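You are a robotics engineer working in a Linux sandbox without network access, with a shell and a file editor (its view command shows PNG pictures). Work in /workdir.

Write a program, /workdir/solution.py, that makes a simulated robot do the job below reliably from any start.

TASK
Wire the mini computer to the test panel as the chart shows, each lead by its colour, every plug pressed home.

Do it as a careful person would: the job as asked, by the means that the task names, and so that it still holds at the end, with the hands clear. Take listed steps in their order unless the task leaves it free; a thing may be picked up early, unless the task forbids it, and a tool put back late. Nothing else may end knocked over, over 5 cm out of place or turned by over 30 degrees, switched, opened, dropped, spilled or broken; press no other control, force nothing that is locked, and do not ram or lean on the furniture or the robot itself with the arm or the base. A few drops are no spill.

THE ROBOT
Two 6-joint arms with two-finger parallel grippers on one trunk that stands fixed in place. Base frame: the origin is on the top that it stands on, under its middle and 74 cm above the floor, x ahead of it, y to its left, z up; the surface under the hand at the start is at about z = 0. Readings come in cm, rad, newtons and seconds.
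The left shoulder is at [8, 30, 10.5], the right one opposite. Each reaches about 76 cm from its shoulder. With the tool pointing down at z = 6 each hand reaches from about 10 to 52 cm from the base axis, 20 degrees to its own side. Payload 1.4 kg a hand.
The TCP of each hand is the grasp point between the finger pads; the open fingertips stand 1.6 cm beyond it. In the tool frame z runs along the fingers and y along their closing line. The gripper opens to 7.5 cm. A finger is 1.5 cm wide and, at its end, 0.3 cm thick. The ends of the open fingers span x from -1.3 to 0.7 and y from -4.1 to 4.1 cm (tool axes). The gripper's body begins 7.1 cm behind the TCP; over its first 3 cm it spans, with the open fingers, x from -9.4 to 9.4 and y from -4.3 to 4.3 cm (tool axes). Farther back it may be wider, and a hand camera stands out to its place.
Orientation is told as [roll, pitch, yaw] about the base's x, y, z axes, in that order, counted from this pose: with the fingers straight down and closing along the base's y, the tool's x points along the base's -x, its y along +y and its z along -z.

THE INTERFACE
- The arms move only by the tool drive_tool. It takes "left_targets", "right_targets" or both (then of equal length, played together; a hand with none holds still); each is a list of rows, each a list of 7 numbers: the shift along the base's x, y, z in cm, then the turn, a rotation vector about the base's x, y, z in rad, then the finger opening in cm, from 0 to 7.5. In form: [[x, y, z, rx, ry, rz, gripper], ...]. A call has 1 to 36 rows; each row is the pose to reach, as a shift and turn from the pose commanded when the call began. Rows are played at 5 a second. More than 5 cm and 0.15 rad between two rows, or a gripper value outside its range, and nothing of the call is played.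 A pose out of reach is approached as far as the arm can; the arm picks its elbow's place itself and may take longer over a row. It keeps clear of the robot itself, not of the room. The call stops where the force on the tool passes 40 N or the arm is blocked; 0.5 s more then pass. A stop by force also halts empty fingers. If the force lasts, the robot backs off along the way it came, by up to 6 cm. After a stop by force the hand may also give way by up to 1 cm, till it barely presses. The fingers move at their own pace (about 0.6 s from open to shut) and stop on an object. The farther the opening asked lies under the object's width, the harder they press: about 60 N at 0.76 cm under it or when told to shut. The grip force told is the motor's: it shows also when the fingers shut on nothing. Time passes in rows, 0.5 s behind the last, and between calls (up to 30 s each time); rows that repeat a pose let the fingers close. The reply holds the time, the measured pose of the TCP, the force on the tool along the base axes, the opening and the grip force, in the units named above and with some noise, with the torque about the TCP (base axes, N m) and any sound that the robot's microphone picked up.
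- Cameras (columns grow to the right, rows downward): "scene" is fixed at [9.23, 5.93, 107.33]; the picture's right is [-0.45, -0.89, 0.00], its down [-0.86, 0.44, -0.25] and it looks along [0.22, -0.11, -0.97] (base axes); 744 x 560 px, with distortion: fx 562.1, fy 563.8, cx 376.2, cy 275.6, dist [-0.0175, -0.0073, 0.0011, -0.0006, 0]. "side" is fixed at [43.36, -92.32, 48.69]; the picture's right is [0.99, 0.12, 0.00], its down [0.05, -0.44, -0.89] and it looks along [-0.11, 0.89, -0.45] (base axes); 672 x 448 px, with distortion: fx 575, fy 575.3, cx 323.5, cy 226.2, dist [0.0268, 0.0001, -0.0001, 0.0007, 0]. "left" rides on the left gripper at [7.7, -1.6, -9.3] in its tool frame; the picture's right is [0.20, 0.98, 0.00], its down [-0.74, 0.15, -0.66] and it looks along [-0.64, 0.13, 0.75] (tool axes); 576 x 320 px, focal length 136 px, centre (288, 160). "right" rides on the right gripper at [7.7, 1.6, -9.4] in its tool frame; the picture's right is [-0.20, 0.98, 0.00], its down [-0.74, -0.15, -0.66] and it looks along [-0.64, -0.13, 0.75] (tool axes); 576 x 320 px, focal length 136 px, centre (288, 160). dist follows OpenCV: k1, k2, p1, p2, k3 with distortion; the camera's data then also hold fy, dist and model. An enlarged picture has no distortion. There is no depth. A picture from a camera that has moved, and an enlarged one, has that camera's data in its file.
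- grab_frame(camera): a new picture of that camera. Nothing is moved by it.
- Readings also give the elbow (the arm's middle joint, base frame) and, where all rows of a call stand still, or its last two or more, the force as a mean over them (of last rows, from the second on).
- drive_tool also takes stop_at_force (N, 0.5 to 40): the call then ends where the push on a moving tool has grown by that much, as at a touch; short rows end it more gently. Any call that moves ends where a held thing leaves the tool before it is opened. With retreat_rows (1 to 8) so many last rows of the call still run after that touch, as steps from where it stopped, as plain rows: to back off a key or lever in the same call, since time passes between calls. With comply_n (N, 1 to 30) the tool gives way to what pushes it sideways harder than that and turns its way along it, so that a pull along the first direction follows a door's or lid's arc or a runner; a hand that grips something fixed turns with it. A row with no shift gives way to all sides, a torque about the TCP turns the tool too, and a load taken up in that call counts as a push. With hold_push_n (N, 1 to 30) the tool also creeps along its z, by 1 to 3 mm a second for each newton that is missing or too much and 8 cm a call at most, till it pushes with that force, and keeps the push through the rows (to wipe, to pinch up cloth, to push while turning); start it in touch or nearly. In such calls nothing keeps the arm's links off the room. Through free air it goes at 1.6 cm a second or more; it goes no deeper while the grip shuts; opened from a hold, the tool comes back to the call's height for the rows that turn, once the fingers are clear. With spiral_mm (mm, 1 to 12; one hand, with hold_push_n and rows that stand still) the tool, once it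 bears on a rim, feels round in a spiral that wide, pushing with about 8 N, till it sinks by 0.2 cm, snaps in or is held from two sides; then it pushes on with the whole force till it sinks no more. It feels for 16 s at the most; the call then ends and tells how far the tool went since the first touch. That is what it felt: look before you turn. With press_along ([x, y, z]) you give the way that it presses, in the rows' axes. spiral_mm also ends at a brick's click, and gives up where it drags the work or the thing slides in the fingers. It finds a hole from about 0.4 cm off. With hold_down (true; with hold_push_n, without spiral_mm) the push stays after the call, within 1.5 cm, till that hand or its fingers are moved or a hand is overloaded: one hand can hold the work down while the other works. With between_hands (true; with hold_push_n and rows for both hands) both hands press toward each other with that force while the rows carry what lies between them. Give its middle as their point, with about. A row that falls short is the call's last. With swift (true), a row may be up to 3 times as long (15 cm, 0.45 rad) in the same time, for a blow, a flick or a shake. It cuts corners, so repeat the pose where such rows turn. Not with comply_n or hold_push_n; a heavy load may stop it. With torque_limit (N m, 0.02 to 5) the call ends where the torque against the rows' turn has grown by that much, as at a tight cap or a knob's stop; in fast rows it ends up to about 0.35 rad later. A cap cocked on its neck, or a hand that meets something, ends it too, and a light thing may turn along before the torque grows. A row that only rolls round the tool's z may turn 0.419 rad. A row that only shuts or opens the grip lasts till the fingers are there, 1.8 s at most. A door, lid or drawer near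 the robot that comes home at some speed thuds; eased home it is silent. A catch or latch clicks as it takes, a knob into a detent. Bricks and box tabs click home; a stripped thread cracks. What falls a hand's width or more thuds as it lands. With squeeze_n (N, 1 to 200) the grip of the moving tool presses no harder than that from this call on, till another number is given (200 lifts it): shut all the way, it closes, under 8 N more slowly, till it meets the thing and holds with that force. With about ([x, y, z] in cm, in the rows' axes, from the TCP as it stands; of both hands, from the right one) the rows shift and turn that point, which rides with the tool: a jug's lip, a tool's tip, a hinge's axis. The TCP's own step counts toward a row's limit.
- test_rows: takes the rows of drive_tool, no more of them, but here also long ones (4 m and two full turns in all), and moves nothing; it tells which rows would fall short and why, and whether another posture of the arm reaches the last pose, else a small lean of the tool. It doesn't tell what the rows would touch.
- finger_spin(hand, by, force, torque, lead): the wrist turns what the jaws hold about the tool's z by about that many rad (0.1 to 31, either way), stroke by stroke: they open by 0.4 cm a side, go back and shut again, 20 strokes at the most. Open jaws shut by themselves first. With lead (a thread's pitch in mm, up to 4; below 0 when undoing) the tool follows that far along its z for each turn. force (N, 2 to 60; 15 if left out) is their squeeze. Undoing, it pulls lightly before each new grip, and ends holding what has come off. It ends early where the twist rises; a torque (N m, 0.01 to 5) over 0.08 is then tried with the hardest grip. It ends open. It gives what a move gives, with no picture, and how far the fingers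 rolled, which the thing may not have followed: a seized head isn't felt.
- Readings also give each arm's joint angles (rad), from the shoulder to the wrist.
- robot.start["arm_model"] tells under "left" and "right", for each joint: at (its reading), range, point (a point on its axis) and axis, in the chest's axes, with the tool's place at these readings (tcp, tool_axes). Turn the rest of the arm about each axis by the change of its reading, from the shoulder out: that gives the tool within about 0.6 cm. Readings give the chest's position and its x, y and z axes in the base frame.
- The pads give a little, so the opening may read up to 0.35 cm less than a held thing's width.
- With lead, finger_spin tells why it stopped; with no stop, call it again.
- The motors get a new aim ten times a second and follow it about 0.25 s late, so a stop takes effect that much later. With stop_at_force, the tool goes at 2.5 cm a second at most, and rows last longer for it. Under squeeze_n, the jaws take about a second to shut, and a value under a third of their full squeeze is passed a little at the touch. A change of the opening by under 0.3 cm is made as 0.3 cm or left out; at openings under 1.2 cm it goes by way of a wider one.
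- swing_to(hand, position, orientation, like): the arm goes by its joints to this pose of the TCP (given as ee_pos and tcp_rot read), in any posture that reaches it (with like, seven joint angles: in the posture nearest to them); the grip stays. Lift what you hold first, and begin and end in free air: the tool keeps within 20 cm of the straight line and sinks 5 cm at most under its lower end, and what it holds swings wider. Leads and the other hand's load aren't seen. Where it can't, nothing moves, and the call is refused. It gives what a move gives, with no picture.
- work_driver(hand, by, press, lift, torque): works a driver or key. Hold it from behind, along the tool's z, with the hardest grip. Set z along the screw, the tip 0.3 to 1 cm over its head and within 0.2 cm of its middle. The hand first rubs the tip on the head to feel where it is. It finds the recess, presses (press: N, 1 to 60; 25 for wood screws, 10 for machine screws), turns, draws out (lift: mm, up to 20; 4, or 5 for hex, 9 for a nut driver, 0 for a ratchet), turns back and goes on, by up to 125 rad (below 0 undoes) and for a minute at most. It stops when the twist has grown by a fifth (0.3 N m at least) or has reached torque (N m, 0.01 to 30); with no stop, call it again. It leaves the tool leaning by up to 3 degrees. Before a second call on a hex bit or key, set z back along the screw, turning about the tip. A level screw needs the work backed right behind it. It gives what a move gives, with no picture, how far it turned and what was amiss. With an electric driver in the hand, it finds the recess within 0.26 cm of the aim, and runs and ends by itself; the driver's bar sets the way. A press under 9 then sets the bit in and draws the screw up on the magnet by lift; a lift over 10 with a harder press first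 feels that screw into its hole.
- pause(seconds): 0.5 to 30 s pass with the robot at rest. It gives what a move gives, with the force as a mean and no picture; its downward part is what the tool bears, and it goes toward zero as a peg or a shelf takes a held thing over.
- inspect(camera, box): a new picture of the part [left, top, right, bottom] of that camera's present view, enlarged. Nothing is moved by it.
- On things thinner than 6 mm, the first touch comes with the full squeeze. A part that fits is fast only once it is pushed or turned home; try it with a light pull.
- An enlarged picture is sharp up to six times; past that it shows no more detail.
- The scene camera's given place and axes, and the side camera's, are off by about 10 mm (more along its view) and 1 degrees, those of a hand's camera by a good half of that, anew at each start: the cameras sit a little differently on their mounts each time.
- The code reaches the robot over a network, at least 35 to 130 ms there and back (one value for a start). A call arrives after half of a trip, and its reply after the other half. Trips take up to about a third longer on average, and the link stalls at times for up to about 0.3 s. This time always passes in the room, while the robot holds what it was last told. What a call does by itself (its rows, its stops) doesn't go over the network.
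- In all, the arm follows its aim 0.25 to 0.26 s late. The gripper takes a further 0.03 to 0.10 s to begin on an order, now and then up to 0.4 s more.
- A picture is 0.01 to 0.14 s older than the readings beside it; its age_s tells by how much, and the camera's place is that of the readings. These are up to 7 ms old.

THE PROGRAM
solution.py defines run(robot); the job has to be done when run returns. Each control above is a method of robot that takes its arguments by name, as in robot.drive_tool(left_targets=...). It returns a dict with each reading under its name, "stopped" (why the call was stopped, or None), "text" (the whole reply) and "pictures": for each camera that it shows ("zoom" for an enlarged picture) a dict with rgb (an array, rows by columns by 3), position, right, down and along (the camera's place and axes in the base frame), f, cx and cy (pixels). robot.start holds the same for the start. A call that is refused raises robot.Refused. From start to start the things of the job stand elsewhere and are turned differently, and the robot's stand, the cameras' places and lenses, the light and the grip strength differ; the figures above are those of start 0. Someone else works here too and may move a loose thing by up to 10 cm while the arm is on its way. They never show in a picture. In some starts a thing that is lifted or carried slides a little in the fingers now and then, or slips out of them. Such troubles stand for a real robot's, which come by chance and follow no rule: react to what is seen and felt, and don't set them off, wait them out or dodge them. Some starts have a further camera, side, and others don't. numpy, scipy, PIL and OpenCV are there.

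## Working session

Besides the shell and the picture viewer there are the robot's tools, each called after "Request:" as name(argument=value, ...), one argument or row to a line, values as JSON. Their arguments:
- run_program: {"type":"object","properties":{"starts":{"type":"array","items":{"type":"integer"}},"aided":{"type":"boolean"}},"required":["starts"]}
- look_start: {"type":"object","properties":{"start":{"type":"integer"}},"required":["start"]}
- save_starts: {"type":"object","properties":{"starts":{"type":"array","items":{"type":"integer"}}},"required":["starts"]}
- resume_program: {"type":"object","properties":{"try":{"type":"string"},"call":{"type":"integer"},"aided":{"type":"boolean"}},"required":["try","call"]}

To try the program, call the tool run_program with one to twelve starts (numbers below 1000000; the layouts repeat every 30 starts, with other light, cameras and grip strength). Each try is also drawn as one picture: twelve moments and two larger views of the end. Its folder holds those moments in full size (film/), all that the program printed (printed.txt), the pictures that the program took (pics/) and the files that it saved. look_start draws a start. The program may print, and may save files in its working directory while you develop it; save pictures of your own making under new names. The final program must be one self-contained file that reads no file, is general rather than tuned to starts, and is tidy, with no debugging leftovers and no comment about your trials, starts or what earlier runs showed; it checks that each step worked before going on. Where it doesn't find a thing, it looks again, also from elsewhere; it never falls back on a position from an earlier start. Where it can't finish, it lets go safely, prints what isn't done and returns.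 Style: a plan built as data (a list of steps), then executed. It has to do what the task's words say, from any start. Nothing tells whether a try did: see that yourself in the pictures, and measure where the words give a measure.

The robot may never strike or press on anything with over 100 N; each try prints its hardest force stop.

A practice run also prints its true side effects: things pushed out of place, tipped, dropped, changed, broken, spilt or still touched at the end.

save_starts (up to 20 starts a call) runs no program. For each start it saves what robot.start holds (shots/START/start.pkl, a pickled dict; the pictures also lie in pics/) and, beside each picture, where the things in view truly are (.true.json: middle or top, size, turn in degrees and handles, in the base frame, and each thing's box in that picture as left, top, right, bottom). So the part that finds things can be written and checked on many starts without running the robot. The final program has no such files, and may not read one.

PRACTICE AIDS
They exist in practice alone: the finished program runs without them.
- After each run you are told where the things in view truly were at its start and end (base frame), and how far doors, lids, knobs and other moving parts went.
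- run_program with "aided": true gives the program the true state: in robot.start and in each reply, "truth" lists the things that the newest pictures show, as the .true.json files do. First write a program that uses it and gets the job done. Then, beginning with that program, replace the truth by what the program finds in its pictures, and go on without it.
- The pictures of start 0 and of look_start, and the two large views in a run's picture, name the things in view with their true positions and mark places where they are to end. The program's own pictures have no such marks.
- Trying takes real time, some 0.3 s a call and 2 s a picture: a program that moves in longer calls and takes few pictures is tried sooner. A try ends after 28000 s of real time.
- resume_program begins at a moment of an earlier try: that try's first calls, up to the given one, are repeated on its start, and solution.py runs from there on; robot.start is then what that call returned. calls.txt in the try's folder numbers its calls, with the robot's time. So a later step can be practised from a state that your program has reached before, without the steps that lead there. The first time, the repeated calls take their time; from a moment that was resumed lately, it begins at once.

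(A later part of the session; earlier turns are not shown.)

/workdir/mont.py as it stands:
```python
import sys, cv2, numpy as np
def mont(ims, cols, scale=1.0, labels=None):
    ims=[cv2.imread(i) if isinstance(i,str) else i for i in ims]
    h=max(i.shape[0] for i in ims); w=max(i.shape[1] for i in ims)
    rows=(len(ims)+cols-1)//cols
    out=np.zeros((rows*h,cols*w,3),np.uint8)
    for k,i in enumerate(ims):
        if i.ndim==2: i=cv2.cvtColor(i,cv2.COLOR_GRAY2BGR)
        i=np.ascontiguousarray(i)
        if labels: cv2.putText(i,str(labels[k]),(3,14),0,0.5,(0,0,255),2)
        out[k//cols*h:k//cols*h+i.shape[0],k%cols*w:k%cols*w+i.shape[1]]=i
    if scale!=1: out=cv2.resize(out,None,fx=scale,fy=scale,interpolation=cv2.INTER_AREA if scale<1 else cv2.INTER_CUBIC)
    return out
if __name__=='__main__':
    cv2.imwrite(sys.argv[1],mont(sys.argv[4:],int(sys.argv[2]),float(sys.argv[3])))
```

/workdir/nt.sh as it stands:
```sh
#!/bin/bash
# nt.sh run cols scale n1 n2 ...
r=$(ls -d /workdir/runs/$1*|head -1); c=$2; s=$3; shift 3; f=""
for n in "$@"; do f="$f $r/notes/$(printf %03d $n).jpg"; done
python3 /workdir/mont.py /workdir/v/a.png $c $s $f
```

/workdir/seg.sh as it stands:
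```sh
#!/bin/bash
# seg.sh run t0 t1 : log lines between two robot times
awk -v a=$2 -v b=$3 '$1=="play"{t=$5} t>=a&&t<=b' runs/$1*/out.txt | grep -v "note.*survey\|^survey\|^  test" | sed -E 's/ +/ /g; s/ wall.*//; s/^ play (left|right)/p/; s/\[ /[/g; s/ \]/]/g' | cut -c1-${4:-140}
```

Request:
run_program(
  starts=[146,160,154,132,133,134,135,136,137,139,140,141],
)

```text
start 146: the program ran to its end; ended at 1099 s after 668 calls; force stops 1, the hardest at 40 N; side effects: none; picture: runs/053_start146/film.png
truly, at the start (base frame, cm): black test lead middle [32.0, 3.4, 0.3]; black lead plug middle [31.7, 35.7, 0.6], turned 1.0 degrees; black lead plug middle [32.3, -29.0, 0.6], turned -179.0 degrees; green test lead middle [25.9, 1.6, 0.3]; green lead plug middle [24.2, 33.5, 0.6], turned 1.0 degrees; green lead plug middle [27.5, -30.5, 0.6], turned -176.0 degrees; red test lead middle [15.8, 6.2, 0.3]; red lead plug middle [17.7, 37.8, 0.5], turned -4.0 degrees; red lead plug middle [11.8, -24.2, 0.5], turned -170.0 degrees; white test lead middle [24.0, -9.6, 0.2]; white lead plug middle [26.0, 22.6, 0.5], turned -3.0 degrees; white lead plug middle [22.4, -42.0, 0.5], turned 177.0 degrees; yellow test lead middle [13.5, -11.7, 0.3]; yellow lead plug middle [16.0, 20.0, 0.6], turned -7.0 degrees; yellow lead plug middle [13.8, -43.9, 0.6], turned 178.0 degrees; wiring chart middle [56.5, -7.0, 17.9], turned -90.0 degrees
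truly, at the end (base frame, cm): black test lead middle [24.1, 2.8, 1.6]; black lead plug middle [33.9, 23.0, 4.5], turned -90.0 degrees; black lead plug middle [33.9, -20.0, 4.5], turned -90.0 degrees; green test lead middle [24.0, -0.5, 1.6]; green lead plug middle [33.9, 19.0, 4.6], turned -90.0 degrees; green lead plug middle [33.9, -24.0, 4.5], turned -90.0 degrees; red test lead middle [24.7, -11.2, 2.4]; red lead plug middle [34.0, 14.9, 4.6], turned 91.0 degrees; red lead plug middle [34.0, -32.0, 4.6], turned -90.0 degrees; white test lead middle [23.4, -9.4, 1.2]; white lead plug middle [34.0, 11.0, 4.6], turned -91.0 degrees; white lead plug middle [34.0, -28.0, 4.6], turned -89.0 degrees; yellow test lead middle [22.4, -12.5, 2.1]; yellow lead plug middle [34.1, 7.0, 4.6], turned -90.0 degrees; yellow lead plug middle [34.0, -36.0, 4.6], turned -92.0 degrees; thumb nut middle [20.2, -52.3, 1.6], turned 180.0 degrees
The right hand was to plug the red lead into DISK, but: the lead is not where it was
The right hand was to plug the red lead into DISK, but: the lead is not where it was
The left hand was to make room at the red plug, but: the fingers do not get down beside the lead
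All ten plugs are home.

start 160: the program ran to its end; ended at 1041 s after 634 calls; force stops 0; side effects: none; picture: runs/053_start160/film.png
truly, at the start (base frame, cm): black test lead middle [20.4, 4.9, 0.3]; black lead plug middle [22.0, 37.2, 0.6], turned -3.0 degrees; black lead plug middle [18.9, -27.4, 0.6], turned 177.0 degrees; green test lead middle [26.5, 1.9, 0.3]; green lead plug middle [25.4, 34.3, 0.6], turned 2.0 degrees; green lead plug middle [27.6, -30.4, 0.6], turned -178.0 degrees; red test lead middle [16.4, 4.6, 0.2]; red lead plug middle [17.7, 36.9, 0.5], turned -4.0 degrees; red lead plug middle [11.5, -27.3, 0.5], turned 161.0 degrees; white test lead middle [31.9, 0.4, 0.2]; white lead plug middle [31.6, 32.9, 0.5], turned 1.0 degrees; white lead plug middle [32.3, -32.0, 0.5], turned -179.0 degrees; yellow test lead middle [14.9, -8.0, 0.3]; yellow lead plug middle [11.8, 24.1, 0.6], turned 4.0 degrees; yellow lead plug middle [17.0, -40.0, 0.6], turned -170.0 degrees; new mainboard middle [34.5, -56.5, 4.2], turned -90.0 degrees
truly, at the end (base frame, cm): black test lead middle [21.4, 5.4, 1.5]; black lead plug middle [33.9, 28.0, 4.5], turned -90.0 degrees; black lead plug middle [33.9, -15.0, 4.5], turned -90.0 degrees; green test lead middle [21.4, 2.2, 1.5]; green lead plug middle [33.9, 24.0, 4.5], turned -90.0 degrees; green lead plug middle [33.9, -19.0, 4.6], turned -90.0 degrees; red test lead middle [21.9, -3.6, 2.2]; red lead plug middle [34.0, 20.0, 4.5], turned -90.0 degrees; red lead plug middle [34.0, -26.9, 4.6], turned -91.0 degrees; white test lead middle [20.9, -1.4, 1.5]; white lead plug middle [34.0, 16.0, 4.6], turned -90.0 degrees; white lead plug middle [34.0, -23.0, 4.6],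 turned -90.0 degrees; yellow test lead middle [21.3, -9.0, 1.9]; yellow lead plug middle [34.1, 12.0, 4.6], turned -90.0 degrees; yellow lead plug middle [34.0, -31.0, 4.6], turned -90.0 degrees; thumb nut middle [20.2, -47.3, 1.6], turned 180.0 degrees
The right hand was to plug the white lead into KEYS, but: stopped in row 5 (right hand): the held thing left the tool; the commanded pose is now the measured one
The right hand was to plug the white lead into KEYS, but: the fingers do not get down beside the lead
The right hand was to plug the red lead into DISK, but: the fingers did not close on the lead alone
The right hand was to plug the red lead into DISK, but: the fingers did not close on the lead alone
The right hand was to plug the yellow lead into TEST NET, but: the fingers did not close on the lead alone
All ten plugs are home.

start 154: the program ran to its end; ended at 1332 s after 831 calls; force stops 0; side effects: none; picture: runs/053_start154/film.png
truly, at the start (base frame, cm): black test lead middle [17.8, -0.1, 0.3]; black lead plug middle [22.4, 31.9, 0.6], turned -9.0 degrees; black lead plug middle [11.9, -32.0, 0.6], turned 166.0 degrees; green test lead middle [30.3, 5.5, 0.3]; green lead plug middle [33.8, 37.2, 0.6], turned -3.0 degrees; green lead plug middle [26.7, -25.9, 0.6], turned 178.0 degrees; red test lead middle [13.4, -6.6, 0.2]; red lead plug middle [12.8, 25.8, 0.5], turned 1.0 degrees; red lead plug middle [14.3, -39.0, 0.5], turned -178.0 degrees; white test lead middle [30.2, -6.4, 0.2]; white lead plug middle [30.0, 25.4, 0.5], turned -10.0 degrees; white lead plug middle [29.7, -38.4, 0.5], turned -179.0 degrees; yellow test lead middle [18.2, -0.1, 0.3]; yellow lead plug middle [16.9, 31.7, 0.6], turned -5.0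 degrees; yellow lead plug middle [19.4, -32.0, 0.6], turned -179.0 degrees; new mainboard middle [34.5, -56.5, 4.2], turned -90.0 degrees
truly, at the end (base frame, cm): black test lead middle [23.5, 8.4, 2.4]; black lead plug middle [33.9, 28.0, 4.6], turned 91.0 degrees; black lead plug middle [33.9, -15.0, 4.5], turned 22.0 degrees; green test lead middle [25.3, 1.2, 2.2]; green lead plug middle [33.9, 24.0, 4.6], turned -90.0 degrees; green lead plug middle [33.9, -19.0, 4.6], turned -90.0 degrees; red test lead middle [20.1, -4.0, 1.5]; red lead plug middle [15.0, 24.1, 0.9], turned -36.0 degrees; red lead plug middle [34.0, -26.9, 4.6], turned -90.0 degrees; white test lead middle [20.8, -2.8, 1.3]; white lead plug middle [34.0, 16.0, 4.6], turned -90.0 degrees; white lead plug middle [34.0, -23.0, 4.6], turned -90.0 degrees; yellow test lead middle [21.1, -9.6, 1.6]; yellow lead plug middle [34.0, 12.0, 4.6], turned -90.0 degrees; yellow lead plug middle [34.1, -31.0, 4.6], turned -90.0 degrees; thumb nut middle [20.2, -47.3, 1.6], turned 180.0 degrees
The right hand was to plug the black lead into SUPPLY, but: stopped in row 10 (right hand): the held thing left the tool; the commanded pose is now the measured one
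The left hand was to plug the yellow lead into LAN, but: another cord hangs over the plug
The left hand was to plug the black lead into POWER, but: the lead is not where it was
The left hand was to plug the red lead into USB A, but: another cord hangs over the plug
The left hand was to plug the red lead into USB A, but: the pose is out of reach
The left hand was to plug the red lead into USB A, but: a plug came out of its socket
The left hand was to plug the red lead into USB A, but: the fingers did not close on the lead alone
Not done: the red lead is not home in USB A

start 132: the program ran to its end; ended at 656 s after 402 calls; force stops 0; side effects: none; picture: runs/053_start132/film.png
truly, at the start (base frame, cm): black test lead middle [36.5, 6.2, 0.3]; black lead plug middle [42.9, 37.8, 0.6], turned -12.0 degrees; black lead plug middle [30.7, -25.3, 0.6], turned -180.0 degrees; green test lead middle [34.3, 2.1, 0.4]; green lead plug middle [32.9, 34.3, 0.6], turned 2.0 degrees; green lead plug middle [36.2, -29.8, 0.6], turned 171.0 degrees; red test lead middle [14.3, -12.9, 0.2]; red lead plug middle [12.4, 19.5, 0.5], turned 3.0 degrees; red lead plug middle [16.1, -45.3, 0.5], turned -177.0 degrees; white test lead middle [32.3, -10.1, 0.2]; white lead plug middle [29.7, 22.2, 0.5], turned 6.0 degrees; white lead plug middle [35.6, -42.3, 0.5], turned -173.0 degrees; yellow test lead middle [25.3, -2.6, 0.3]; yellow lead plug middle [28.3, 29.7, 0.6], turned -5.0 degrees; yellow lead plug middle [22.2, -35.0, 0.6], turned 175.0 degrees; wiring chart middle [61.2, -12.6, 17.9], turned -90.0 degrees
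truly, at the end (base frame, cm): black test lead middle [27.2, 0.8, 1.6]; black lead plug middle [38.9, 23.0, 4.5], turned -90.0 degrees; black lead plug middle [38.9, -20.0, 4.5], turned -90.0 degrees; green test lead middle [27.6, -1.2, 1.6]; green lead plug middle [38.9, 19.0, 4.5], turned -90.0 degrees; green lead plug middle [38.9, -24.0, 4.6], turned -90.0 degrees; red test lead middle [27.2, -8.7, 2.1]; red lead plug middle [39.0, 15.0, 4.5], turned -89.0 degrees; red lead plug middle [39.0, -32.0, 4.6], turned -91.0 degrees; white test lead middle [27.5, -9.3, 1.5]; white lead plug middle [39.0, 11.0, 4.6], turned -90.0 degrees; white lead plug middle [39.0, -28.0, 4.6], turned -90.0 degrees; yellow test lead middle [26.2, -14.6, 1.5]; yellow lead plug middle [39.1, 7.0, 4.6], turned -90.0 degrees; yellow lead plug middle [39.1, -36.0, 4.6], turned -90.0 degrees; thumb nut middle [25.2, -52.3, 1.6], turned 180.0 degrees
All ten plugs are home.

start 133: the program ran to its end; ended at 826 s after 499 calls; force stops 2, the hardest at 40 N; side effects: none; picture: runs/053_start133/film.png
truly, at the start (base frame, cm): black test lead middle [23.6, 2.3, 0.3]; black lead plug middle [23.4, 34.6, 0.6], turned 1.0 degrees; black lead plug middle [23.9, -30.1, 0.6], turned -180.0 degrees; green test lead middle [35.3, 1.8, 0.3]; green lead plug middle [34.7, 34.2, 0.6], turned 1.0 degrees; green lead plug middle [36.0, -30.5, 0.6], turned -179.0 degrees; red test lead middle [18.5, -0.2, 0.2]; red lead plug middle [20.2, 32.1, 0.5], turned -7.0 degrees; red lead plug middle [16.7, -32.6, 0.5], turned 177.0 degrees; white test lead middle [37.9, -7.7, 0.2]; white lead plug middle [38.5, 24.8, 0.5], turned -1.0 degrees; white lead plug middle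 [37.5, -40.1, 0.5], turned 179.0 degrees; yellow test lead middle [21.3, -8.9, 0.3]; yellow lead plug middle [22.9, 23.5, 0.7], turned -14.0 degrees; yellow lead plug middle [21.8, -41.4, 0.6], turned -179.0 degrees; thumb nut middle [25.2, -52.3, 1.6], turned 180.0 degrees
truly, at the end (base frame, cm): black test lead middle [28.6, 3.4, 2.0]; black lead plug middle [38.9, 23.0, 4.6], turned 151.0 degrees; black lead plug middle [38.9, -20.0, 4.6], turned -90.0 degrees; green test lead middle [26.5, -2.3, 1.6]; green lead plug middle [38.9, 19.0, 4.5], turned -90.0 degrees; green lead plug middle [38.9, -24.0, 4.5], turned -90.0 degrees; red test lead middle [26.9, -8.7, 2.0]; red lead plug middle [39.0, 15.0, 4.6], turned -89.0 degrees; red lead plug middle [39.0, -32.0, 4.6], turned -91.0 degrees; white test lead middle [26.1, -6.7, 1.5]; white lead plug middle [39.0, 11.0, 4.6], turned -91.0 degrees; white lead plug middle [39.0, -28.0, 4.6], turned -90.0 degrees; yellow test lead middle [26.5, -13.7, 1.8]; yellow lead plug middle [39.1, 7.0, 4.6], turned -90.0 degrees; yellow lead plug middle [39.1, -36.0, 4.6], turned -90.0 degrees; thumb nut middle [25.2, -52.3, 1.6], turned 180.0 degrees
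The right hand was to make room at the green plug, but: stopped in row 6 (right hand): the held thing left the tool; the commanded pose is now the measured one
The right hand was to make room at the green plug, but: the fingers did not close on the lead alone
The left hand was to plug the white lead into USB B, but: stopped in row 6 (left hand): the held thing left the tool; the commanded pose is now the measured one
The left hand was to plug the white lead into USB B, but: the lead is out of reach there
All ten plugs are home.

start 134: the program ran to its end; ended at 800 s after 483 calls; force stops 1, the hardest at 40 N; side effects: none; picture: runs/053_start134/film.png
truly, at the start (base frame, cm): black test lead middle [22.8, -7.4, 0.3]; black lead plug middle [26.2, 24.8, 0.6], turned -7.0 degrees; black lead plug middle [18.9, -39.5, 0.6], turned 174.0 degrees; green test lead middle [35.7, 3.3, 0.3]; green lead plug middle [36.4, 34.7, 0.6], turned -16.0 degrees; green lead plug middle [35.8, -28.6, 0.6], turned -179.0 degrees; red test lead middle [11.9, -14.1, 0.2]; red lead plug middle [11.5, 18.4, 0.5], turned 1.0 degrees; red lead plug middle [12.4, -46.5, 0.5], turned -179.0 degrees; white test lead middle [34.0, -9.6, 0.3]; white lead plug middle [38.2, 22.5, 0.5], turned -2.0 degrees; white lead plug middle [29.0, -41.7, 0.5], turned 172.0 degrees; yellow test lead middle [23.5, -7.8, 0.3]; yellow lead plug middle [22.9, 22.1, 0.6], turned -26.0 degrees; yellow lead plug middle [24.3, -38.5, 0.6], turned 173.0 degrees; spacer middle [20.8, -52.3, 1.7], turned -90.0 degrees
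truly, at the end (base frame, cm): black test lead middle [26.1, 1.0, 1.6]; black lead plug middle [38.9, 23.0, 4.5], turned -90.0 degrees; black lead plug middle [38.9, -20.0, 4.5], turned -90.0 degrees; green test lead middle [26.4, -2.2, 1.6]; green lead plug middle [38.9, 19.0, 4.6], turned -90.0 degrees; green lead plug middle [38.9, -23.9, 4.5], turned -90.0 degrees; red test lead middle [27.2, -8.8, 2.4]; red lead plug middle [39.0, 15.0, 4.5], turned -90.0 degrees; red lead plug middle [39.0, -32.0, 4.6], turned -91.0 degrees; white test lead middle [26.6, -7.0, 1.6]; white lead plug middle [39.0, 11.0, 4.6], turned -91.0 degrees; white lead plug middle [39.0, -28.0, 4.6], turned -90.0 degrees; yellow test lead middle [26.0, -14.4, 1.6]; yellow lead plug middle [39.0, 7.0, 4.5], turned -89.0 degrees; yellow lead plug middle [39.0, -36.0, 4.6], turned -91.0 degrees; thumb nut middle [25.2, -52.3, 1.6], turned 180.0 degrees
All ten plugs are home.

start 135: the program ran to its end; ended at 789 s after 481 calls; force stops 0; side effects: none; picture: runs/053_start135/film.png
truly, at the start (base frame, cm): black test lead middle [21.9, -2.7, 0.3]; black lead plug middle [26.7, 28.9, 0.6], turned -9.0 degrees; black lead plug middle [17.7, -34.0, 0.6], turned -173.0 degrees; green test lead middle [34.3, -1.7, 0.3]; green lead plug middle [30.6, 30.4, 0.6], turned 6.0 degrees; green lead plug middle [38.0, -33.9, 0.6], turned -173.0 degrees; red test lead middle [15.0, -11.2, 0.2]; red lead plug middle [13.1, 21.2, 0.5], turned 3.0 degrees; red lead plug middle [16.8, -43.6, 0.5], turned -177.0 degrees; white test lead middle [34.2, -10.6, 0.3]; white lead plug middle [37.3, 21.1, 0.5], turned 7.0 degrees; white lead plug middle [31.0, -42.2, 0.5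], turned -178.0 degrees; yellow test lead middle [21.7, -12.9, 0.3]; yellow lead plug middle [23.0, 19.4, 0.6], turned -2.0 degrees; yellow lead plug middle [20.2, -45.3, 0.6], turned 177.0 degrees; thumb nut middle [25.2, -52.3, 1.6], turned 180.0 degrees
truly, at the end (base frame, cm): black test lead middle [26.5, -0.1, 1.6]; black lead plug middle [38.9, 23.0, 4.5], turned -90.0 degrees; black lead plug middle [38.9, -20.0, 4.5], turned -90.0 degrees; green test lead middle [26.7, -2.6, 1.7]; green lead plug middle [38.9, 19.0, 4.6], turned -90.0 degrees; green lead plug middle [38.9, -24.0, 4.6], turned -91.0 degrees; red test lead middle [26.8, -8.9, 2.3]; red lead plug middle [39.0, 15.0, 4.5], turned -90.0 degrees; red lead plug middle [39.0, -32.0, 4.6], turned -91.0 degrees; white test lead middle [25.8, -7.1, 1.6]; white lead plug middle [39.0, 11.0, 4.6], turned -90.0 degrees; white lead plug middle [39.0, -27.9, 4.6], turned -91.0 degrees; yellow test lead middle [26.1, -14.3, 1.8]; yellow lead plug middle [39.0, 7.0, 4.5], turned -90.0 degrees; yellow lead plug middle [39.0, -36.0, 4.6], turned -90.0 degrees; thumb nut middle [25.2, -52.3, 1.6], turned 180.0 degrees
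The right hand was to plug the black lead into SUPPLY, but: the fingers did not close on the lead alone
All ten plugs are home.

start 136: the program ran to its end; ended at 765 s after 474 calls; force stops 2, the hardest at 40 N; side effects: none; picture: runs/053_start136/film.png
truly, at the start (base frame, cm): black test lead middle [15.4, -12.4, 0.3]; black lead plug middle [13.0, 19.7, 0.6], turned 5.0 degrees; black lead plug middle [18.6, -44.6, 0.6], turned -175.0 degrees; green test lead middle [33.6, -0.4, 0.3]; green lead plug middle [31.0, 31.6, 0.6], turned 4.0 degrees; green lead plug middle [38.0, -32.4, 0.6], turned -174.0 degrees; red test lead middle [17.7, 1.5, 0.3]; red lead plug middle [20.5, 32.9, 0.5], turned -8.0 degrees; red lead plug middle [12.8, -28.4, 0.5], turned -166.0 degrees; white test lead middle [33.8, -14.4, 0.2]; white lead plug middle [36.8, 17.7, 0.5], turned 0.0 degrees; white lead plug middle [31.3, -46.7, 0.5], turned 176.0 degrees; yellow test lead middle [25.5, -8.1, 0.3]; yellow lead plug middle [23.8, 24.3, 0.6], turned 3.0 degrees; yellow lead plug middle [27.2, -40.6, 0.6], turned -177.0 degrees; spacer middle [20.8, -52.3, 1.7], turned -90.0 degrees
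truly, at the end (base frame, cm): black test lead middle [26.3, 1.3, 1.6]; black lead plug middle [38.9, 23.0, 4.5], turned -90.0 degrees; black lead plug middle [38.9, -20.0, 4.5], turned -90.0 degrees; green test lead middle [26.6, -2.2, 1.6]; green lead plug middle [38.9, 19.0, 4.5], turned -90.0 degrees; green lead plug middle [38.9, -24.0, 4.6], turned -90.0 degrees; red test lead middle [27.1, -8.3, 2.3]; red lead plug middle [39.0, 14.9, 4.6], turned -89.0 degrees; red lead plug middle [39.0, -32.0, 4.6], turned -91.0 degrees; white test lead middle [26.4, -9.5, 1.6]; white lead plug middle [39.0, 11.0, 4.6], turned -90.0 degrees; white lead plug middle [39.0, -28.1, 4.6], turned -89.0 degrees; yellow test lead middle [28.2, -11.6, 1.6]; yellow lead plug middle [39.0, 7.0, 4.6], turned -90.0 degrees; yellow lead plug middle [39.0, -36.0, 4.6], turned -92.0 degrees; thumb nut middle [25.2, -52.3, 1.6], turned 180.0 degrees
All ten plugs are home.

start 137: the program ran to its end; ended at 615 s after 371 calls; force stops 1, the hardest at 40 N; side effects: none; picture: runs/053_start137/film.png
truly, at the start (base frame, cm): black test lead middle [35.3, 5.7, 0.3]; black lead plug middle [31.7, 37.5, 0.6], turned 7.0 degrees; black lead plug middle [38.6, -26.3, 0.6], turned -174.0 degrees; green test lead middle [29.5, -4.3, 0.3]; green lead plug middle [29.0, 28.0, 0.6], turned 10.0 degrees; green lead plug middle [27.2, -36.5, 0.6], turned 175.0 degrees; red test lead middle [22.1, 5.4, 0.3]; red lead plug middle [27.4, 37.2, 0.5], turned -9.0 degrees; red lead plug middle [16.2, -26.1, 0.5], turned 178.0 degrees; white test lead middle [33.6, -11.9, 0.3]; white lead plug middle [36.6, 20.2, 0.5], turned -4.0 degrees; white lead plug middle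 [31.2, -44.3, 0.5], turned 176.0 degrees; yellow test lead middle [18.6, -7.3, 0.3]; yellow lead plug middle [15.3, 24.7, 0.6], turned 5.0 degrees; yellow lead plug middle [20.9, -39.4, 0.6], turned 171.0 degrees; thumb nut middle [25.2, -52.3, 1.6], turned 180.0 degrees
truly, at the end (base frame, cm): black test lead middle [26.9, 0.3, 1.7]; black lead plug middle [38.9, 23.0, 4.5], turned -90.0 degrees; black lead plug middle [38.9, -20.0, 4.6], turned -90.0 degrees; green test lead middle [27.3, -1.9, 1.5]; green lead plug middle [38.9, 19.0, 4.5], turned -90.0 degrees; green lead plug middle [38.9, -24.0, 4.6], turned -90.0 degrees; red test lead middle [27.0, -8.8, 2.0]; red lead plug middle [39.0, 14.9, 4.6], turned -89.0 degrees; red lead plug middle [39.0, -32.0, 4.6], turned -91.0 degrees; white test lead middle [26.6, -9.5, 1.6]; white lead plug middle [39.0, 11.0, 4.6], turned -90.0 degrees; white lead plug middle [39.0, -28.0, 4.6], turned -89.0 degrees; yellow test lead middle [25.9, -14.6, 1.7]; yellow lead plug middle [39.0, 7.0, 4.5], turned -90.0 degrees; yellow lead plug middle [39.0, -36.0, 4.6], turned -90.0 degrees; thumb nut middle [25.2, -52.3, 1.6], turned 180.0 degrees
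All ten plugs are home.

start 139: the program ran to its end; ended at 800 s after 487 calls; force stops 0; side effects: none; picture: runs/053_start139/film.png
truly, at the start (base frame, cm): black test lead middle [33.7, 6.8, 0.3]; black lead plug middle [33.5, 39.1, 0.6], turned 1.0 degrees; black lead plug middle [34.4, -25.6, 0.6], turned -180.0 degrees; green test lead middle [35.3, -3.0, 0.3]; green lead plug middle [35.8, 28.5, 0.6], turned 9.0 degrees; green lead plug middle [31.6, -34.5, 0.6], turned 176.0 degrees; red test lead middle [13.9, -5.2, 0.2]; red lead plug middle [13.5, 27.3, 0.5], turned 1.0 degrees; red lead plug middle [14.4, -37.6, 0.5], turned -179.0 degrees; white test lead middle [28.8, -12.4, 0.2]; white lead plug middle [28.5, 20.0, 0.5], turned 1.0 degrees; white lead plug middle [29.2, -44.9, 0.5], turned -179.0 degrees; yellow test lead middle [23.3, -4.7, 0.3]; yellow lead plug middle [20.9, 27.7, 0.6], turned 4.0 degrees; yellow lead plug middle [25.7, -37.2, 0.6], turned -176.0 degrees; thumb nut middle [25.2, -52.3, 1.6], turned 180.0 degrees
truly, at the end (base frame, cm): black test lead middle [26.9, -0.1, 1.6]; black lead plug middle [38.9, 23.0, 4.5], turned -90.0 degrees; black lead plug middle [38.9, -20.0, 4.5], turned -90.0 degrees; green test lead middle [27.8, -0.3, 1.5]; green lead plug middle [38.9, 19.0, 4.5], turned -90.0 degrees; green lead plug middle [38.9, -23.9, 4.5], turned -91.0 degrees; red test lead middle [27.0, -8.8, 1.9]; red lead plug middle [39.0, 15.0, 4.5], turned -89.0 degrees; red lead plug middle [39.0, -32.0, 4.6], turned -91.0 degrees; white test lead middle [27.1, -9.0, 1.7]; white lead plug middle [39.0, 11.0, 4.6], turned -90.0 degrees; white lead plug middle [39.0, -28.0, 4.6],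 turned -89.0 degrees; yellow test lead middle [26.2, -13.9, 1.6]; yellow lead plug middle [39.0, 7.0, 4.6], turned -90.0 degrees; yellow lead plug middle [39.1, -36.0, 4.6], turned -90.0 degrees; thumb nut middle [25.2, -52.3, 1.6], turned 180.0 degrees
The left hand was to plug the yellow lead into LAN, but: the labels are not to be seen
All ten plugs are home.

start 140: the program ran to its end; ended at 838 s after 496 calls; force stops 2, the hardest at 40 N; side effects: none; picture: runs/053_start140/film.png
truly, at the start (base frame, cm): black test lead middle [20.1, -8.6, 0.3]; black lead plug middle [14.1, 23.2, 0.6], turned 11.0 degrees; black lead plug middle [26.1, -40.4, 0.6], turned -169.0 degrees; green test lead middle [34.1, -10.4, 0.3]; green lead plug middle [33.5, 22.0, 0.6], turned 1.0 degrees; green lead plug middle [34.9, -42.7, 0.6], turned -178.0 degrees; red test lead middle [13.5, -18.2, 0.2]; red lead plug middle [11.2, 14.2, 0.5], turned 4.0 degrees; red lead plug middle [15.8, -50.6, 0.5], turned -176.0 degrees; white test lead middle [38.8, -18.1, 0.2]; white lead plug middle [39.2, 14.3, 0.5], turned -1.0 degrees; white lead plug middle [38.5, -50.6, 0.5], turned 179.0 degrees; yellow test lead middle [36.2, -1.7, 0.3]; yellow lead plug middle [34.9, 30.7, 0.6], turned 3.0 degrees; yellow lead plug middle [36.2, -34.2, 0.6], turned 177.0 degrees; wiring chart middle [62.1, -13.9, 17.9], turned -90.0 degrees
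truly, at the end (base frame, cm): black test lead middle [26.3, -2.7, 1.8]; black lead plug middle [38.9, 18.0, 4.5], turned -90.0 degrees; black lead plug middle [38.9, -25.0, 4.6], turned -90.0 degrees; green test lead middle [27.1, -7.0, 1.4]; green lead plug middle [38.9, 14.0, 4.5], turned -90.0 degrees; green lead plug middle [38.9, -29.0, 4.5], turned -89.0 degrees; red test lead middle [27.1, -13.2, 2.1]; red lead plug middle [39.0, 9.9, 4.7], turned -88.0 degrees; red lead plug middle [39.0, -37.0, 4.5], turned -90.0 degrees; white test lead middle [26.1, -10.4, 1.6]; white lead plug middle [39.0, 6.0, 4.5], turned -90.0 degrees; white lead plug middle [39.0, -33.0, 4.6], turned -90.0 degrees; yellow test lead middle [26.3, -18.4, 1.5]; yellow lead plug middle [39.1, 2.0, 4.6], turned -90.0 degrees; yellow lead plug middle [39.0, -40.9, 4.6], turned -92.0 degrees; thumb nut middle [25.2, -57.3, 1.6], turned 180.0 degrees
The left hand was to plug the white lead into USB B, but: the fingers did not close on the lead alone
All ten plugs are home.

start 141: the program ran to its end; ended at 1284 s after 765 calls; force stops 2, the hardest at 40 N; side effects: none; picture: runs/053_start141/film.png
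truly, at the start (base frame, cm): black test lead middle [18.4, -5.8, 0.3]; black lead plug middle [26.4, 25.4, 0.6], turned -12.0 degrees; black lead plug middle [13.0, -37.5, 0.6], turned 172.0 degrees; green test lead middle [33.9, -2.0, 0.3]; green lead plug middle [31.9, 29.8, 0.6], turned -1.0 degrees; green lead plug middle [33.4, -33.9, 0.6], turned -180.0 degrees; red test lead middle [20.4, -1.3, 0.4]; red lead plug middle [22.6, 30.7, 0.5], turned -4.0 degrees; red lead plug middle [17.8, -33.2, 0.5], turned 174.0 degrees; white test lead middle [31.1, -12.6, 0.3]; white lead plug middle [35.4, 19.2, 0.5], turned -8.0 degrees; white lead plug middle [28.0, -44.8, 0.5], turned 174.0 degrees; yellow test lead middle [20.6, -9.5, 0.4]; yellow lead plug middle [21.3, 22.6, 0.6], turned -1.0 degrees; yellow lead plug middle [19.7, -41.7, 0.6], turned 177.0 degrees; spacer middle [20.8, -52.3, 1.7], turned -90.0 degrees
truly, at the end (base frame, cm): black test lead middle [26.2, 0.8, 1.8]; black lead plug middle [38.9, 23.0, 4.5], turned -90.0 degrees; black lead plug middle [38.9, -20.0, 4.5], turned -90.0 degrees; green test lead middle [26.9, -2.0, 1.5]; green lead plug middle [38.9, 19.0, 4.5], turned -90.0 degrees; green lead plug middle [38.9, -24.0, 4.5], turned -90.0 degrees; red test lead middle [23.9, -4.3, 1.0]; red lead plug middle [39.0, 15.0, 4.5], turned -90.0 degrees; red lead plug middle [31.6, -32.3, 0.5], turned -139.0 degrees; white test lead middle [25.7, -7.2, 1.5]; white lead plug middle [39.0, 11.0, 4.5], turned -90.0 degrees; white lead plug middle [39.0, -28.0, 4.6], turned -90.0 degrees; yellow test lead middle [26.4, -13.2, 1.6]; yellow lead plug middle [39.0, 7.0, 4.5], turned -90.0 degrees; yellow lead plug middle [39.0, -36.0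, 4.6], turned -91.0 degrees; thumb nut middle [25.2, -52.3, 1.6], turned 180.0 degrees
The right hand was to plug the black lead into SUPPLY, but: another cord lies along it
The right hand was to plug the black lead into SUPPLY, but: another cord lies along it
The right hand was to plug the black lead into SUPPLY, but: a plug came out of its socket
The right hand was to plug the red lead into DISK, but: the fingers do not get down beside the lead
The right hand was to plug the red lead into DISK, but: the fingers do not get down beside the lead
The right hand was to plug the red lead into DISK, but: the fingers do not get down beside the lead
The right hand was to plug the red lead into DISK, but: the fingers do not get down beside the lead
The right hand was to plug the red lead into DISK, but: the fingers do not get down beside the lead
Not done: the red lead is not home in DISK
```

```bash
cd /workdir; python3 sm.py 053_start141 | cut -c1-900 | head -24; echo; python3 sm.py 053_start154 560 2000 | cut -c1-1100
```

```text
S2 
35 R green: 0.81(32.9 -33.9)-90 | grip -0.07 n5 | DONE | S2 
87 R white: 0.87(27.2 -44.7)-96 | grip -0.11 n14 | DONE | S2 
138 R black: 0.76(12.2 -37.4)-98 | S9 0.78(12.2 -37.5)-98 | SHIFT far38 c11.5 n29 | grip -0.35 n31 | bed(25 -36)-92 c0.1 | S2 0.81(13.1 -32.2)-126 | SHIFT i5 c7.4 n34 | !! another cord lies along it n40 
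198 R black: 0.81(13.1 -32.2)-126 | S2 0.80(13.0 -32.3)-126 | SHIFT i8 c8.9 n43 | !! another cord lies along it n49 | S2 0.80(13.1 -32.3)-126 
219 R black: 0.80(13.1 -32.3)-126 | SHIFT i21 c8.3 n52 | grip -0.26 n58 | bed(31 -34)-92 c0.5 | !! a plug came out of its socket n58 | bed(34 -34)-92 c-1.6 
249 R black: 0.80(13.1 -32.3)-126 | check green 0.0 0.0 0.0 | check green 0.0 0.0 0.0 | check green 0.0 0.0 0.0 | check green 0.0 0.0 0.0 | S2 0.63(22.4 -18.7)-150 
269 R green(room): 0.71(39.0 -22.6)-51 | SHIFT i1 c1.2 n73 | grip -0.35 n75 | bed(33 -35)-49 c-2.4 | S2 0.81(32.7 -35.1)-53 
305 R black: 0.62(21.6 -19.8)180 | SHIFT i0 c5.2 n78 | HIGH 0.326 | grip -0.06 n81 | bed(23 -32)-92 c-0.6 | S2 0.66(23.6 -32.7)-90 | grip -0.06 n85 | DONE | S2 
395 R green: 0.82(32.5 -34.8)-53 | grip -0.05 n93 | DONE | S2 
437 R red: 0.87(17.2 -32.9)-98 | SHIFT i5 c2.9 n99 | HIGH 0.59 | grip -0.34 n101 | bed(23 -32)-92 c-2.9 | S2 0.75(22.4 -31.2)-83 | HIGH 0.35 | grip -0.69 n107 | ONSIDE | HIGH 1.331 | HIGH 1.332 | HIGH 1.321 | !! the fingers do not get down beside the lead n113 
507 R red: 0.75(22.4 -31.2)-83 | S2 0.77(22.0 -31.4)-81 | STOP row 6 (right hand): the force on the tool passed its limit  | HIGH 0.335 | grip -0.7 n119 | ONSIDE | bed(26 -40)-77 c-2.6 | S2 0.76(24.9 -40.3)-83 | HIGH 0.468 | grip -0.69 n125 | ONSIDE | HIGH 1.496 | HIGH 1.496 | HIGH 1.506 | !! the fingers do not get down beside the lead n129 | S2 0.72(23.7 -40.5)-83 
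599 R yellow: 0.82(19.0 -41.6)-96 | grip -0.11 n133 | DONE | S2 
645 R red: 0.76(23.4 -39.8)-105 | HIGH 0.324 | grip -0.69 n142 | ONSIDE | bed(29 -39)-20 c-2.4 | S2 0.75(29.2 -42.0)-59 | HIGH 0.489 | grip -0.69 n148 | ONSIDE | HIGH 1.534 | HIGH 1.535 | HIGH 1.535 | !! the fingers do not get down beside the lead n152 
723 R red: 0.75(29.2 -42.0)-59 | S1 0.74(28.0 -43.0)-66 | grip -0.7 n157 | ONSIDE | bed(23 -42)-92 c-1.4 | S2 0.72(23.4 -42.2)-90 | STOP row 5 (right hand): the force on the tool passed its limit  | HIGH 0.321 | grip -0.69 n163 | ONSIDE | HIGH 1.411 | HIGH 1.401 | HIGH 1.391 | !! the fingers do not get down beside the lead n167 | S2 0.71(22.5 -42.4)-90 
803 R red: 0.71(22.5 -42.4)-90 | HIGH 0.459 | grip -0.69 n173 | ONSIDE | bed(32 -43)-63 c-1.3 | S2 0.72(29.9 -43.0)-66 | HIGH 0.37 | grip -0.69 n179 | ONSIDE | HIGH 1.7 | HIGH 1.681 | HIGH 1.71 | !! the fingers do not get down beside the lead n183 
873 R red: 0.72(29.9 -43.0)-66 | S1 0.76(28.6 -43.6)-66 | HIGH 0.409 | grip -0.69 n188 | ONSIDE | bed(31 -31)-20 c0.0 | S2 0.86(20.9 22.2)96 
926 L white: 0.89(35.1 21.4)66 | grip -0.12 n215 | DONE | S2 
972 L green: 0.84(30.9 27.3)96 | grip -0.04 n222 | DONE | S2 
1017 L red: 0.86(20.9 22.2)96 | SHIFT i5 c2.2 n228 | HIGH 0.413 | grip -0.26 n230 | bed(31 26)77 c-2.3 | S1 0.83(32.3 24.7)68 | grip -0.1 n233 | DONE | S2 
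1089 L yellow: 0.77(19.9 17.2)83 | SHIFT i0 c0.6 n239 | HIGH 0.313 | grip -0.12 n241 | bed(29 23)63 c2.5 | S1 0.77(28.1 21.0)75 | grip -0.11 n244 | DONE | S2 
1160 L black: 0.70(26.4 30.4)59 | grip -0.06 n251 | felt -0.24 | DONE | check black 0.795 -0.169 1.081 
1206 L black(reseat): 0.70(26.4 30.4)59 | RESEAT black True 
1235 L green(reseat): | RESEAT green True

DONE | S2 
581 L yellow: 0.79(17.6 24.7)89 | SHIFT i1 c3.2 n99 | grip -0.35 n101 | bed(26 19)20 c0.1 | S2 0.58(25.5 22.4)38 | !! another cord hangs over the plug n105 
624 L yellow: 0.58(25.5 22.4)38 | S3 0.64(25.7 21.4)38 | SHIFT i1 c1.2 n109 | grip -0.39 n111 | bed(26 19)20 c3.0 | S2 0.55(25.8 21.9)36 | grip -0.08 n115 | felt -0.211 | DONE | S2 
735 L black: 0.72(20.3 30.5)83 | SHIFT i0 c1.1 n125 | !! the lead is not where it was n127 
745 L black: 0.72(20.3 30.5)83 | S2 0.62(20.3 30.6)83 | SHIFT i4 c2.7 n130 | grip -0.35 n136 | bed(26 30)77 c-3.0 | S1 0.75(25.1 31.3)83 | grip -0.05 n139 | felt -0.256 | DONE | S2 
833 L red: 0.86(12.9 27.8)96 | SHIFT i4 c2.7 n146 | grip -0.35 n148 | bed(26 19)20 c1.7 | S1 0.60(25.1 22.0)29 | !! another cord hangs over the plug n151 
872 L red: 0.60(25.1 22.0)29 | S2 0.64(24.8 21.6)29 | SHIFT i1 c1.2 n154 | grip -0.31 n156 | bed(27 33)63 c4.2 | S1 0.74(26.1 29.4)75 | grip 0.07 n159 | ONSIDE | STOP unreach | !! the pose is out of reach n159 | S2 0.79(26.1 29.4)75 
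924 L red: 0.79(26.1 29.4)75 | grip 0.15 n163 | ONSIDE | bed(28 21)49 c8.1 | S2 0.79(28.6 21.7)51 | !! a plug came out of its socket n166 
956 L red: 0.79(28.6 21.7)51 | check green 0.0 0.0 0.0 | check green 0.0 0.0 0.0 | check green 0.0 0.0 0.0 | check yellow 0.75 0.178 2.236 | check black 0.464 -0.071 2.287 | check green 0.0 0.0 0.0 | S2 0.68(28.6 21.7)51 
976 L green(room): 0.80(33.6 24.0)36 | SHIFT i1 c5.1 n189 | grip -0.27 n191 | bed(28 37)63 c-0.4 | S5 0.79(29.1 34.9)45 
1018 L green: 0.79(29.1 34.9)45 | grip -0.05 n199 | DONE | S2 
1057 L red: 0.66(28.6 22.0)59 | SHIFT i1 c1.2 n205 | grip -0.24 n207 | bed(15 13)20 c12.5 | S3 0.72(8.3 21.1)105 | SHIFT i2 c1.8 n211 | grip -0.35 n213 | bed(28 21)49 c11.1 | S2 0.63(24.9 23.3)105 | SHIFT i1 c1.2 n217 | grip -0.35 n219 | bed(26 19)49 c11.8 | S1 0.72(28.6 20.2)6 | grip -0.69 n224 | ONSIDE | grip -0.35 n226 | bed(26 19)20 c8.1 ROLL0.33 | S2 0.73(25.7 21.8)-21 | SHIFT i1 c1.2 n229 | grip -0.27 n231 | bed(27 21)20 c21.1 | S1 0.60(27.2 24.3)23 | grip -0.69 n236 | ONSIDE | grip 0.3 n240 | !! the fingers did not close on the lead alone n240 
1253 L red: 0.60(27.2 24.3)23 | S1 0.65(27.1 25.0)29 | grip -0.69 n245 | ONSIDE | bed(15 13)20 c12.2 | S2 0.64(15.1 24.1)53 | check green 0.921 -0.123 6.267 
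1287 L green(reseat): | RESEAT green True | check black 0.722 -0.042 4.146
```

```bash
cd /workdir && ./seg.sh 053_start141 476 507 150 | grep -v note | tail -24; ./nt.sh 053_start141 3 0.75 107 111 113 125 127 129 148 150 152
```

```text
p 13 t 478.0 at [23.35 -30.54 1.73] err [0.62 0.22 0.73 -0.84 -0.72 0.26] F [-0.8, 0.4, 8.3] gap 2.87
HIGH 0.35
p 4 t 479.6 at [22.79 -30.65 1.68] err [0.06 0.11 0.68 -1.04 0.75 0.22] F [-2.1, 0.9, 7.8] gap 0.91
grip -0.69 [-0.02 -0.2 -0.34]
ONSIDE
p 4 t 482.0 at [23.08 -30.58 1.73] err [0.35 0.18 0.73 -0.86 0.07 0.32] F [0.4, -0.5, -0.3] gap 2.2
p 4 t 483.4 at [23.23 -30.74 10.29] err [0.47 0.02 -0.21 -0.98 0.16 -0.25] F [-1.5, 0.9, -1.4] gap 2.21
p 7 t 485.5 at [26.46 -26.78 4.92] err [0.84 -0.23 0.03 -1.54 -0.86 0.11] F [1.8, 0.7, -0.2] gap 2.21
cord 1.0 [21.35 -30.19 -0.36] [-0.43 -3.06 -77.06]
grasp [-0.6 -0.39 0.25] 1.349 1.3
p 15 t 489.5 at [22.91 -28.77 2.88] err [0.23 0.01 0.08 -1.14 -0. 0.54] F [-1.3, 0.3, 0.7] gap 1.81
cord 1.0 [21.12 -30.24 -0.36] [-0.43 -3.06 -77.06]
p 13 t 492.9 at [22.58 -28.91 2.5] err [1.08 0.1 1.63 -1.1 -1.94 1.38] F [2.8, 2.1, 12.7] gap 1.79
HIGH 1.331
p 13 t 496.1 at [22.81 -28.82 2.8] err [0.32 0. 0.07 -1.04 -0.09 0.47] F [0.0, 1.2, -0.6] gap 1.81
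cord 1.0 [21.23 -30.21 -0.36] [-0.43 -3.06 -77.06]
p 13 t 499.5 at [22.55 -28.91 2.5] err [0.98 0.07 1.64 -1.14 -1.38 1.39] F [2.6, 3.0, 12.5] gap 1.78
HIGH 1.332
p 13 t 502.9 at [22.79 -28.8 2.78] err [0.23 -0. 0.06 -0.94 -0.04 0.61] F [-0.7, 0.2, -1.0] gap 1.81
cord 1.0 [21.19 -30.22 -0.36] [-0.43 -3.06 -77.06]
p 13 t 506.3 at [22.61 -28.85 2.49] err [1.03 0.13 1.63 -0.91 -1.66 1.38] F [3.6, 2.8, 14.6] gap 1.78
HIGH 1.321
SETBACK the fingers do not get down beside the lead
```

View /workdir/v/a.png

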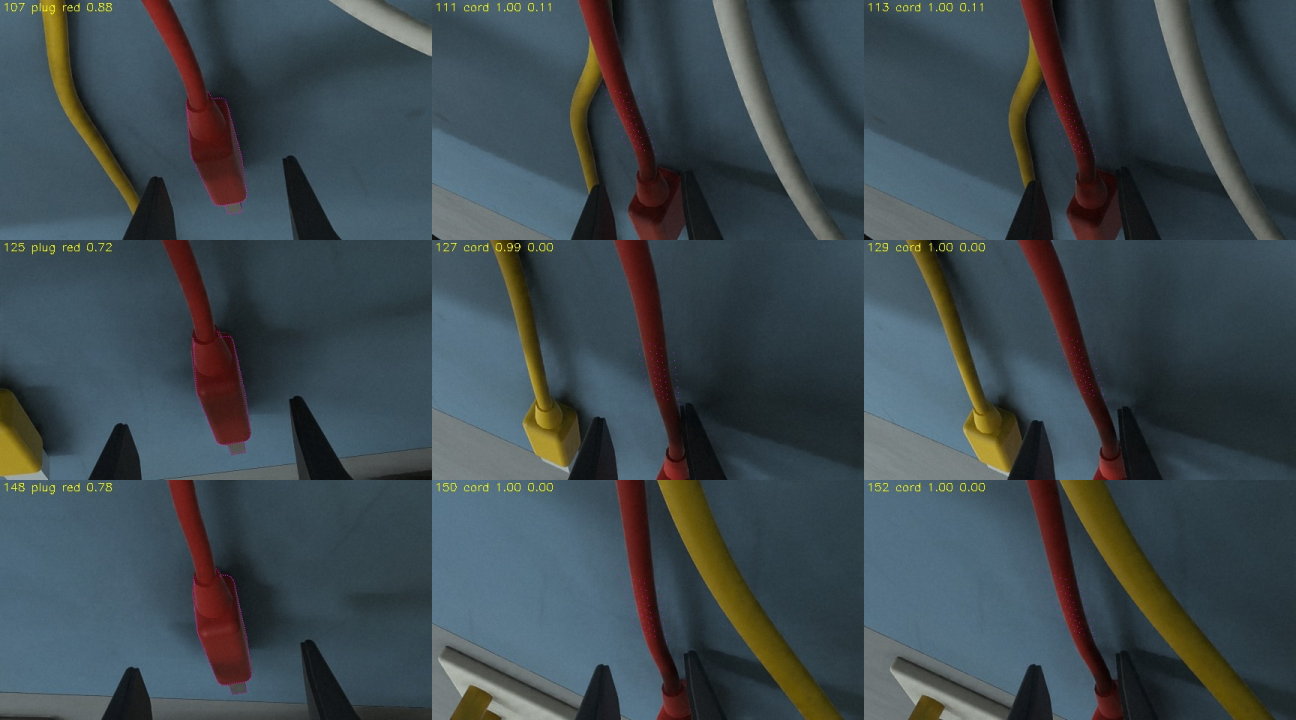

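```bash
cd /workdir && python3 sm.py 053_start154 400 600 | cut -c1-300; grep -n "^order" runs/053_start154/out.txt | tail -14 | cut -d: -f2 | tr '\n' '|'; ./seg.sh 053_start154 898 921 170 | grep -v note | tail -16; cat t31.py | head -40; ./nt.sh 053_start154 3 0.75 151 159 163 166 224 236
```

```text
felt -0.229 | DONE | S2 0.79(17.5 25.0)89 
429 L white(room): 0.83(30.3 25.3)75 | SHIFT i0 c2.3 n73 | HIGH 0.391 | grip -0.12 n76 | bed(29 30)77 c-3.0 | S2 0.84(30.1 30.6)75 
459 L green(room): 0.81(34.4 36.2)81 | SHIFT i1 c1.9 n79 | grip -0.31 n81 | bed(27 38)77 c-3.1 | S2 0.84(28.2 38.2)75 
487 L white: 0.84(30.1 30.5)75 | grip -0.12 n86 | DONE | S2 
538 L green: 0.84(28.0 37.5)75 | grip -0.05 n93 | DONE | S2 
581 L yellow: 0.79(17.6 24.7)89 | SHIFT i1 c3.2 n99 | grip -0.35 n101
order black red yellow|order red yellow|order yellow|order green white yellow black red|order white green yellow red black|order white green red black yellow|order green yellow red black|order yellow black red|order black red|order red|order red|order red green|order green red|order red|roll -39.333
lying 0.848 [25.62 28.6 0.95] [0. -5.85 73.25]
grasp [0. -0.46 0.] 1.026 2.3
p 13 t 908.5 at [25.24 27.47 4.27] err [0.38 0.17 0.22 1.35 0.44 -0.3] F [-1.2, 0.7, -1.8] gap 3.88
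roll -40.537
lying 0.819 [25.46 28.49 0.96] [0. -5.63 73.38]
p 13 t 912.3 at [24.96 27.47 2.22] err [0.23 0.25 0.17 1.48 0.99 -0.21] F [0.4, -0.9, 0.9] gap 3.84
p 4 t 913.9 at [24.92 27.42 2.25] err [0.19 0.2 0.2 1.51 1.08 -0.38] F [-1.1, 0.7, 0.9] gap 1.67
grip 0.07 [0.2 0.21 0.24]
ONSIDE
p 4 t 915.5 at [24.92 27.41 2.25] err [0.19 0.19 0.2 1.51 1.08 -0.38] F [-0.9, 1.3, -0.6] gap 3.0
p 4 t 916.9 at [25.12 27.42 10.13] err [0.47 0.18 -0.37 1.46 0.95 -0.24] F [-0.4, -0.1, -0.9] gap 3.0
p 6 t 918.1 at [32.23 22.14 9.37] err [5.71 -1.5 3.01 -3.4 -10.43 -1.35] F [-1.7, 0.8, -1.6] gap 1.79
STOP t: 918.1 | left_ee_pos: [32.23, 22.14, 9.37] | left_tcp_rot: [0.241, -0.543, 1.169] | left_force: [-1.7, 0.8, -1.6] | left_torque: [-0.02, -0.03, -0.05] | left_finge
SETBACK the pose is out of reach
STEP left look at the loose plugs 918.1
import sys; sys.path.insert(0,'/workdir')
import glob,re,pickle,time,numpy as np,cv2
import core,core_old,devlog
from core import *
def surveys(run):
    L=open(glob.glob('runs/'+run+'*')[0]+'/out.txt').read().split('\n'); dev={}; name=None; ks=[]
    for i,l in enumerate(L):
        if l.startswith('STEP'): name=l.split()[1]
        if l.startswith('face '): dev[name]=[float(x) for x in re.findall(r'-?\d+\.?\d*',l.split(']')[1])][:3]
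        m=re.search(r'note (\d+) survey keep (\d+)',l)
        if m: ks.append((int(m[1]),int(m[2])))
        if l.startswith('survey '):
            yield name,dev[name],ks,re.findall(r'(\w+) ([\d.]+) \(([-\d.]+) ([-\d.]+)\) (-?\d+)',l); ks=[]
def top_of(view,name,dev):
    side=1 if name=='left' else -1; middle=(dev[1]+side*36)/2
    return view.overhead([6,middle-28],[50,middle+28],.5,.1)
if __name__=='__main__':
    out=[]
    for run in sys.argv[2:]:
        n=0
        for name,dev,ks,found in surveys(run):
            if len(ks)>3: ks=ks[:3]
            n+=len(ks)
            if n>46: break
            side=1 if name=='left' else -1
            best={}
            for note,k in ks:
                view=devlog.load(run,k); top=top_of(view,name,dev)
                for c,*_ in found:
                    for s,p in PLUGS[c].search(view,top,side):
                        if s>best.get(c,(.36,))[0] and (apply(p,MIDDLE)[0]<dev[0]+.8): best[c]=(s,p,top,note,k)
            for c,s,x,y,h in found:
                if c in best:
                    s2,p,top,note,k=best[c]
                    cover=max((round(float(PLUGS[o].rests_on(PLUGS[c],top,p)),2),o) for o in PLUGS if o!=c)
                    out.append((run,note,k,c,float(s),float(x),float(y),int(h),round(float(s2),2),*np.round(apply(p,MIDDLE)[:2],1).tolist(),int(np.degrees(heading(p))),cover,p,name,dev))
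                else: out.append((run,ks[0][0],ks[0][1],c,float(s),float(x),float(y),int(h),0,0,0,0,(0,''),None,name,dev))
    pickle.dump(out,open(sys.argv[1],'wb'))
```

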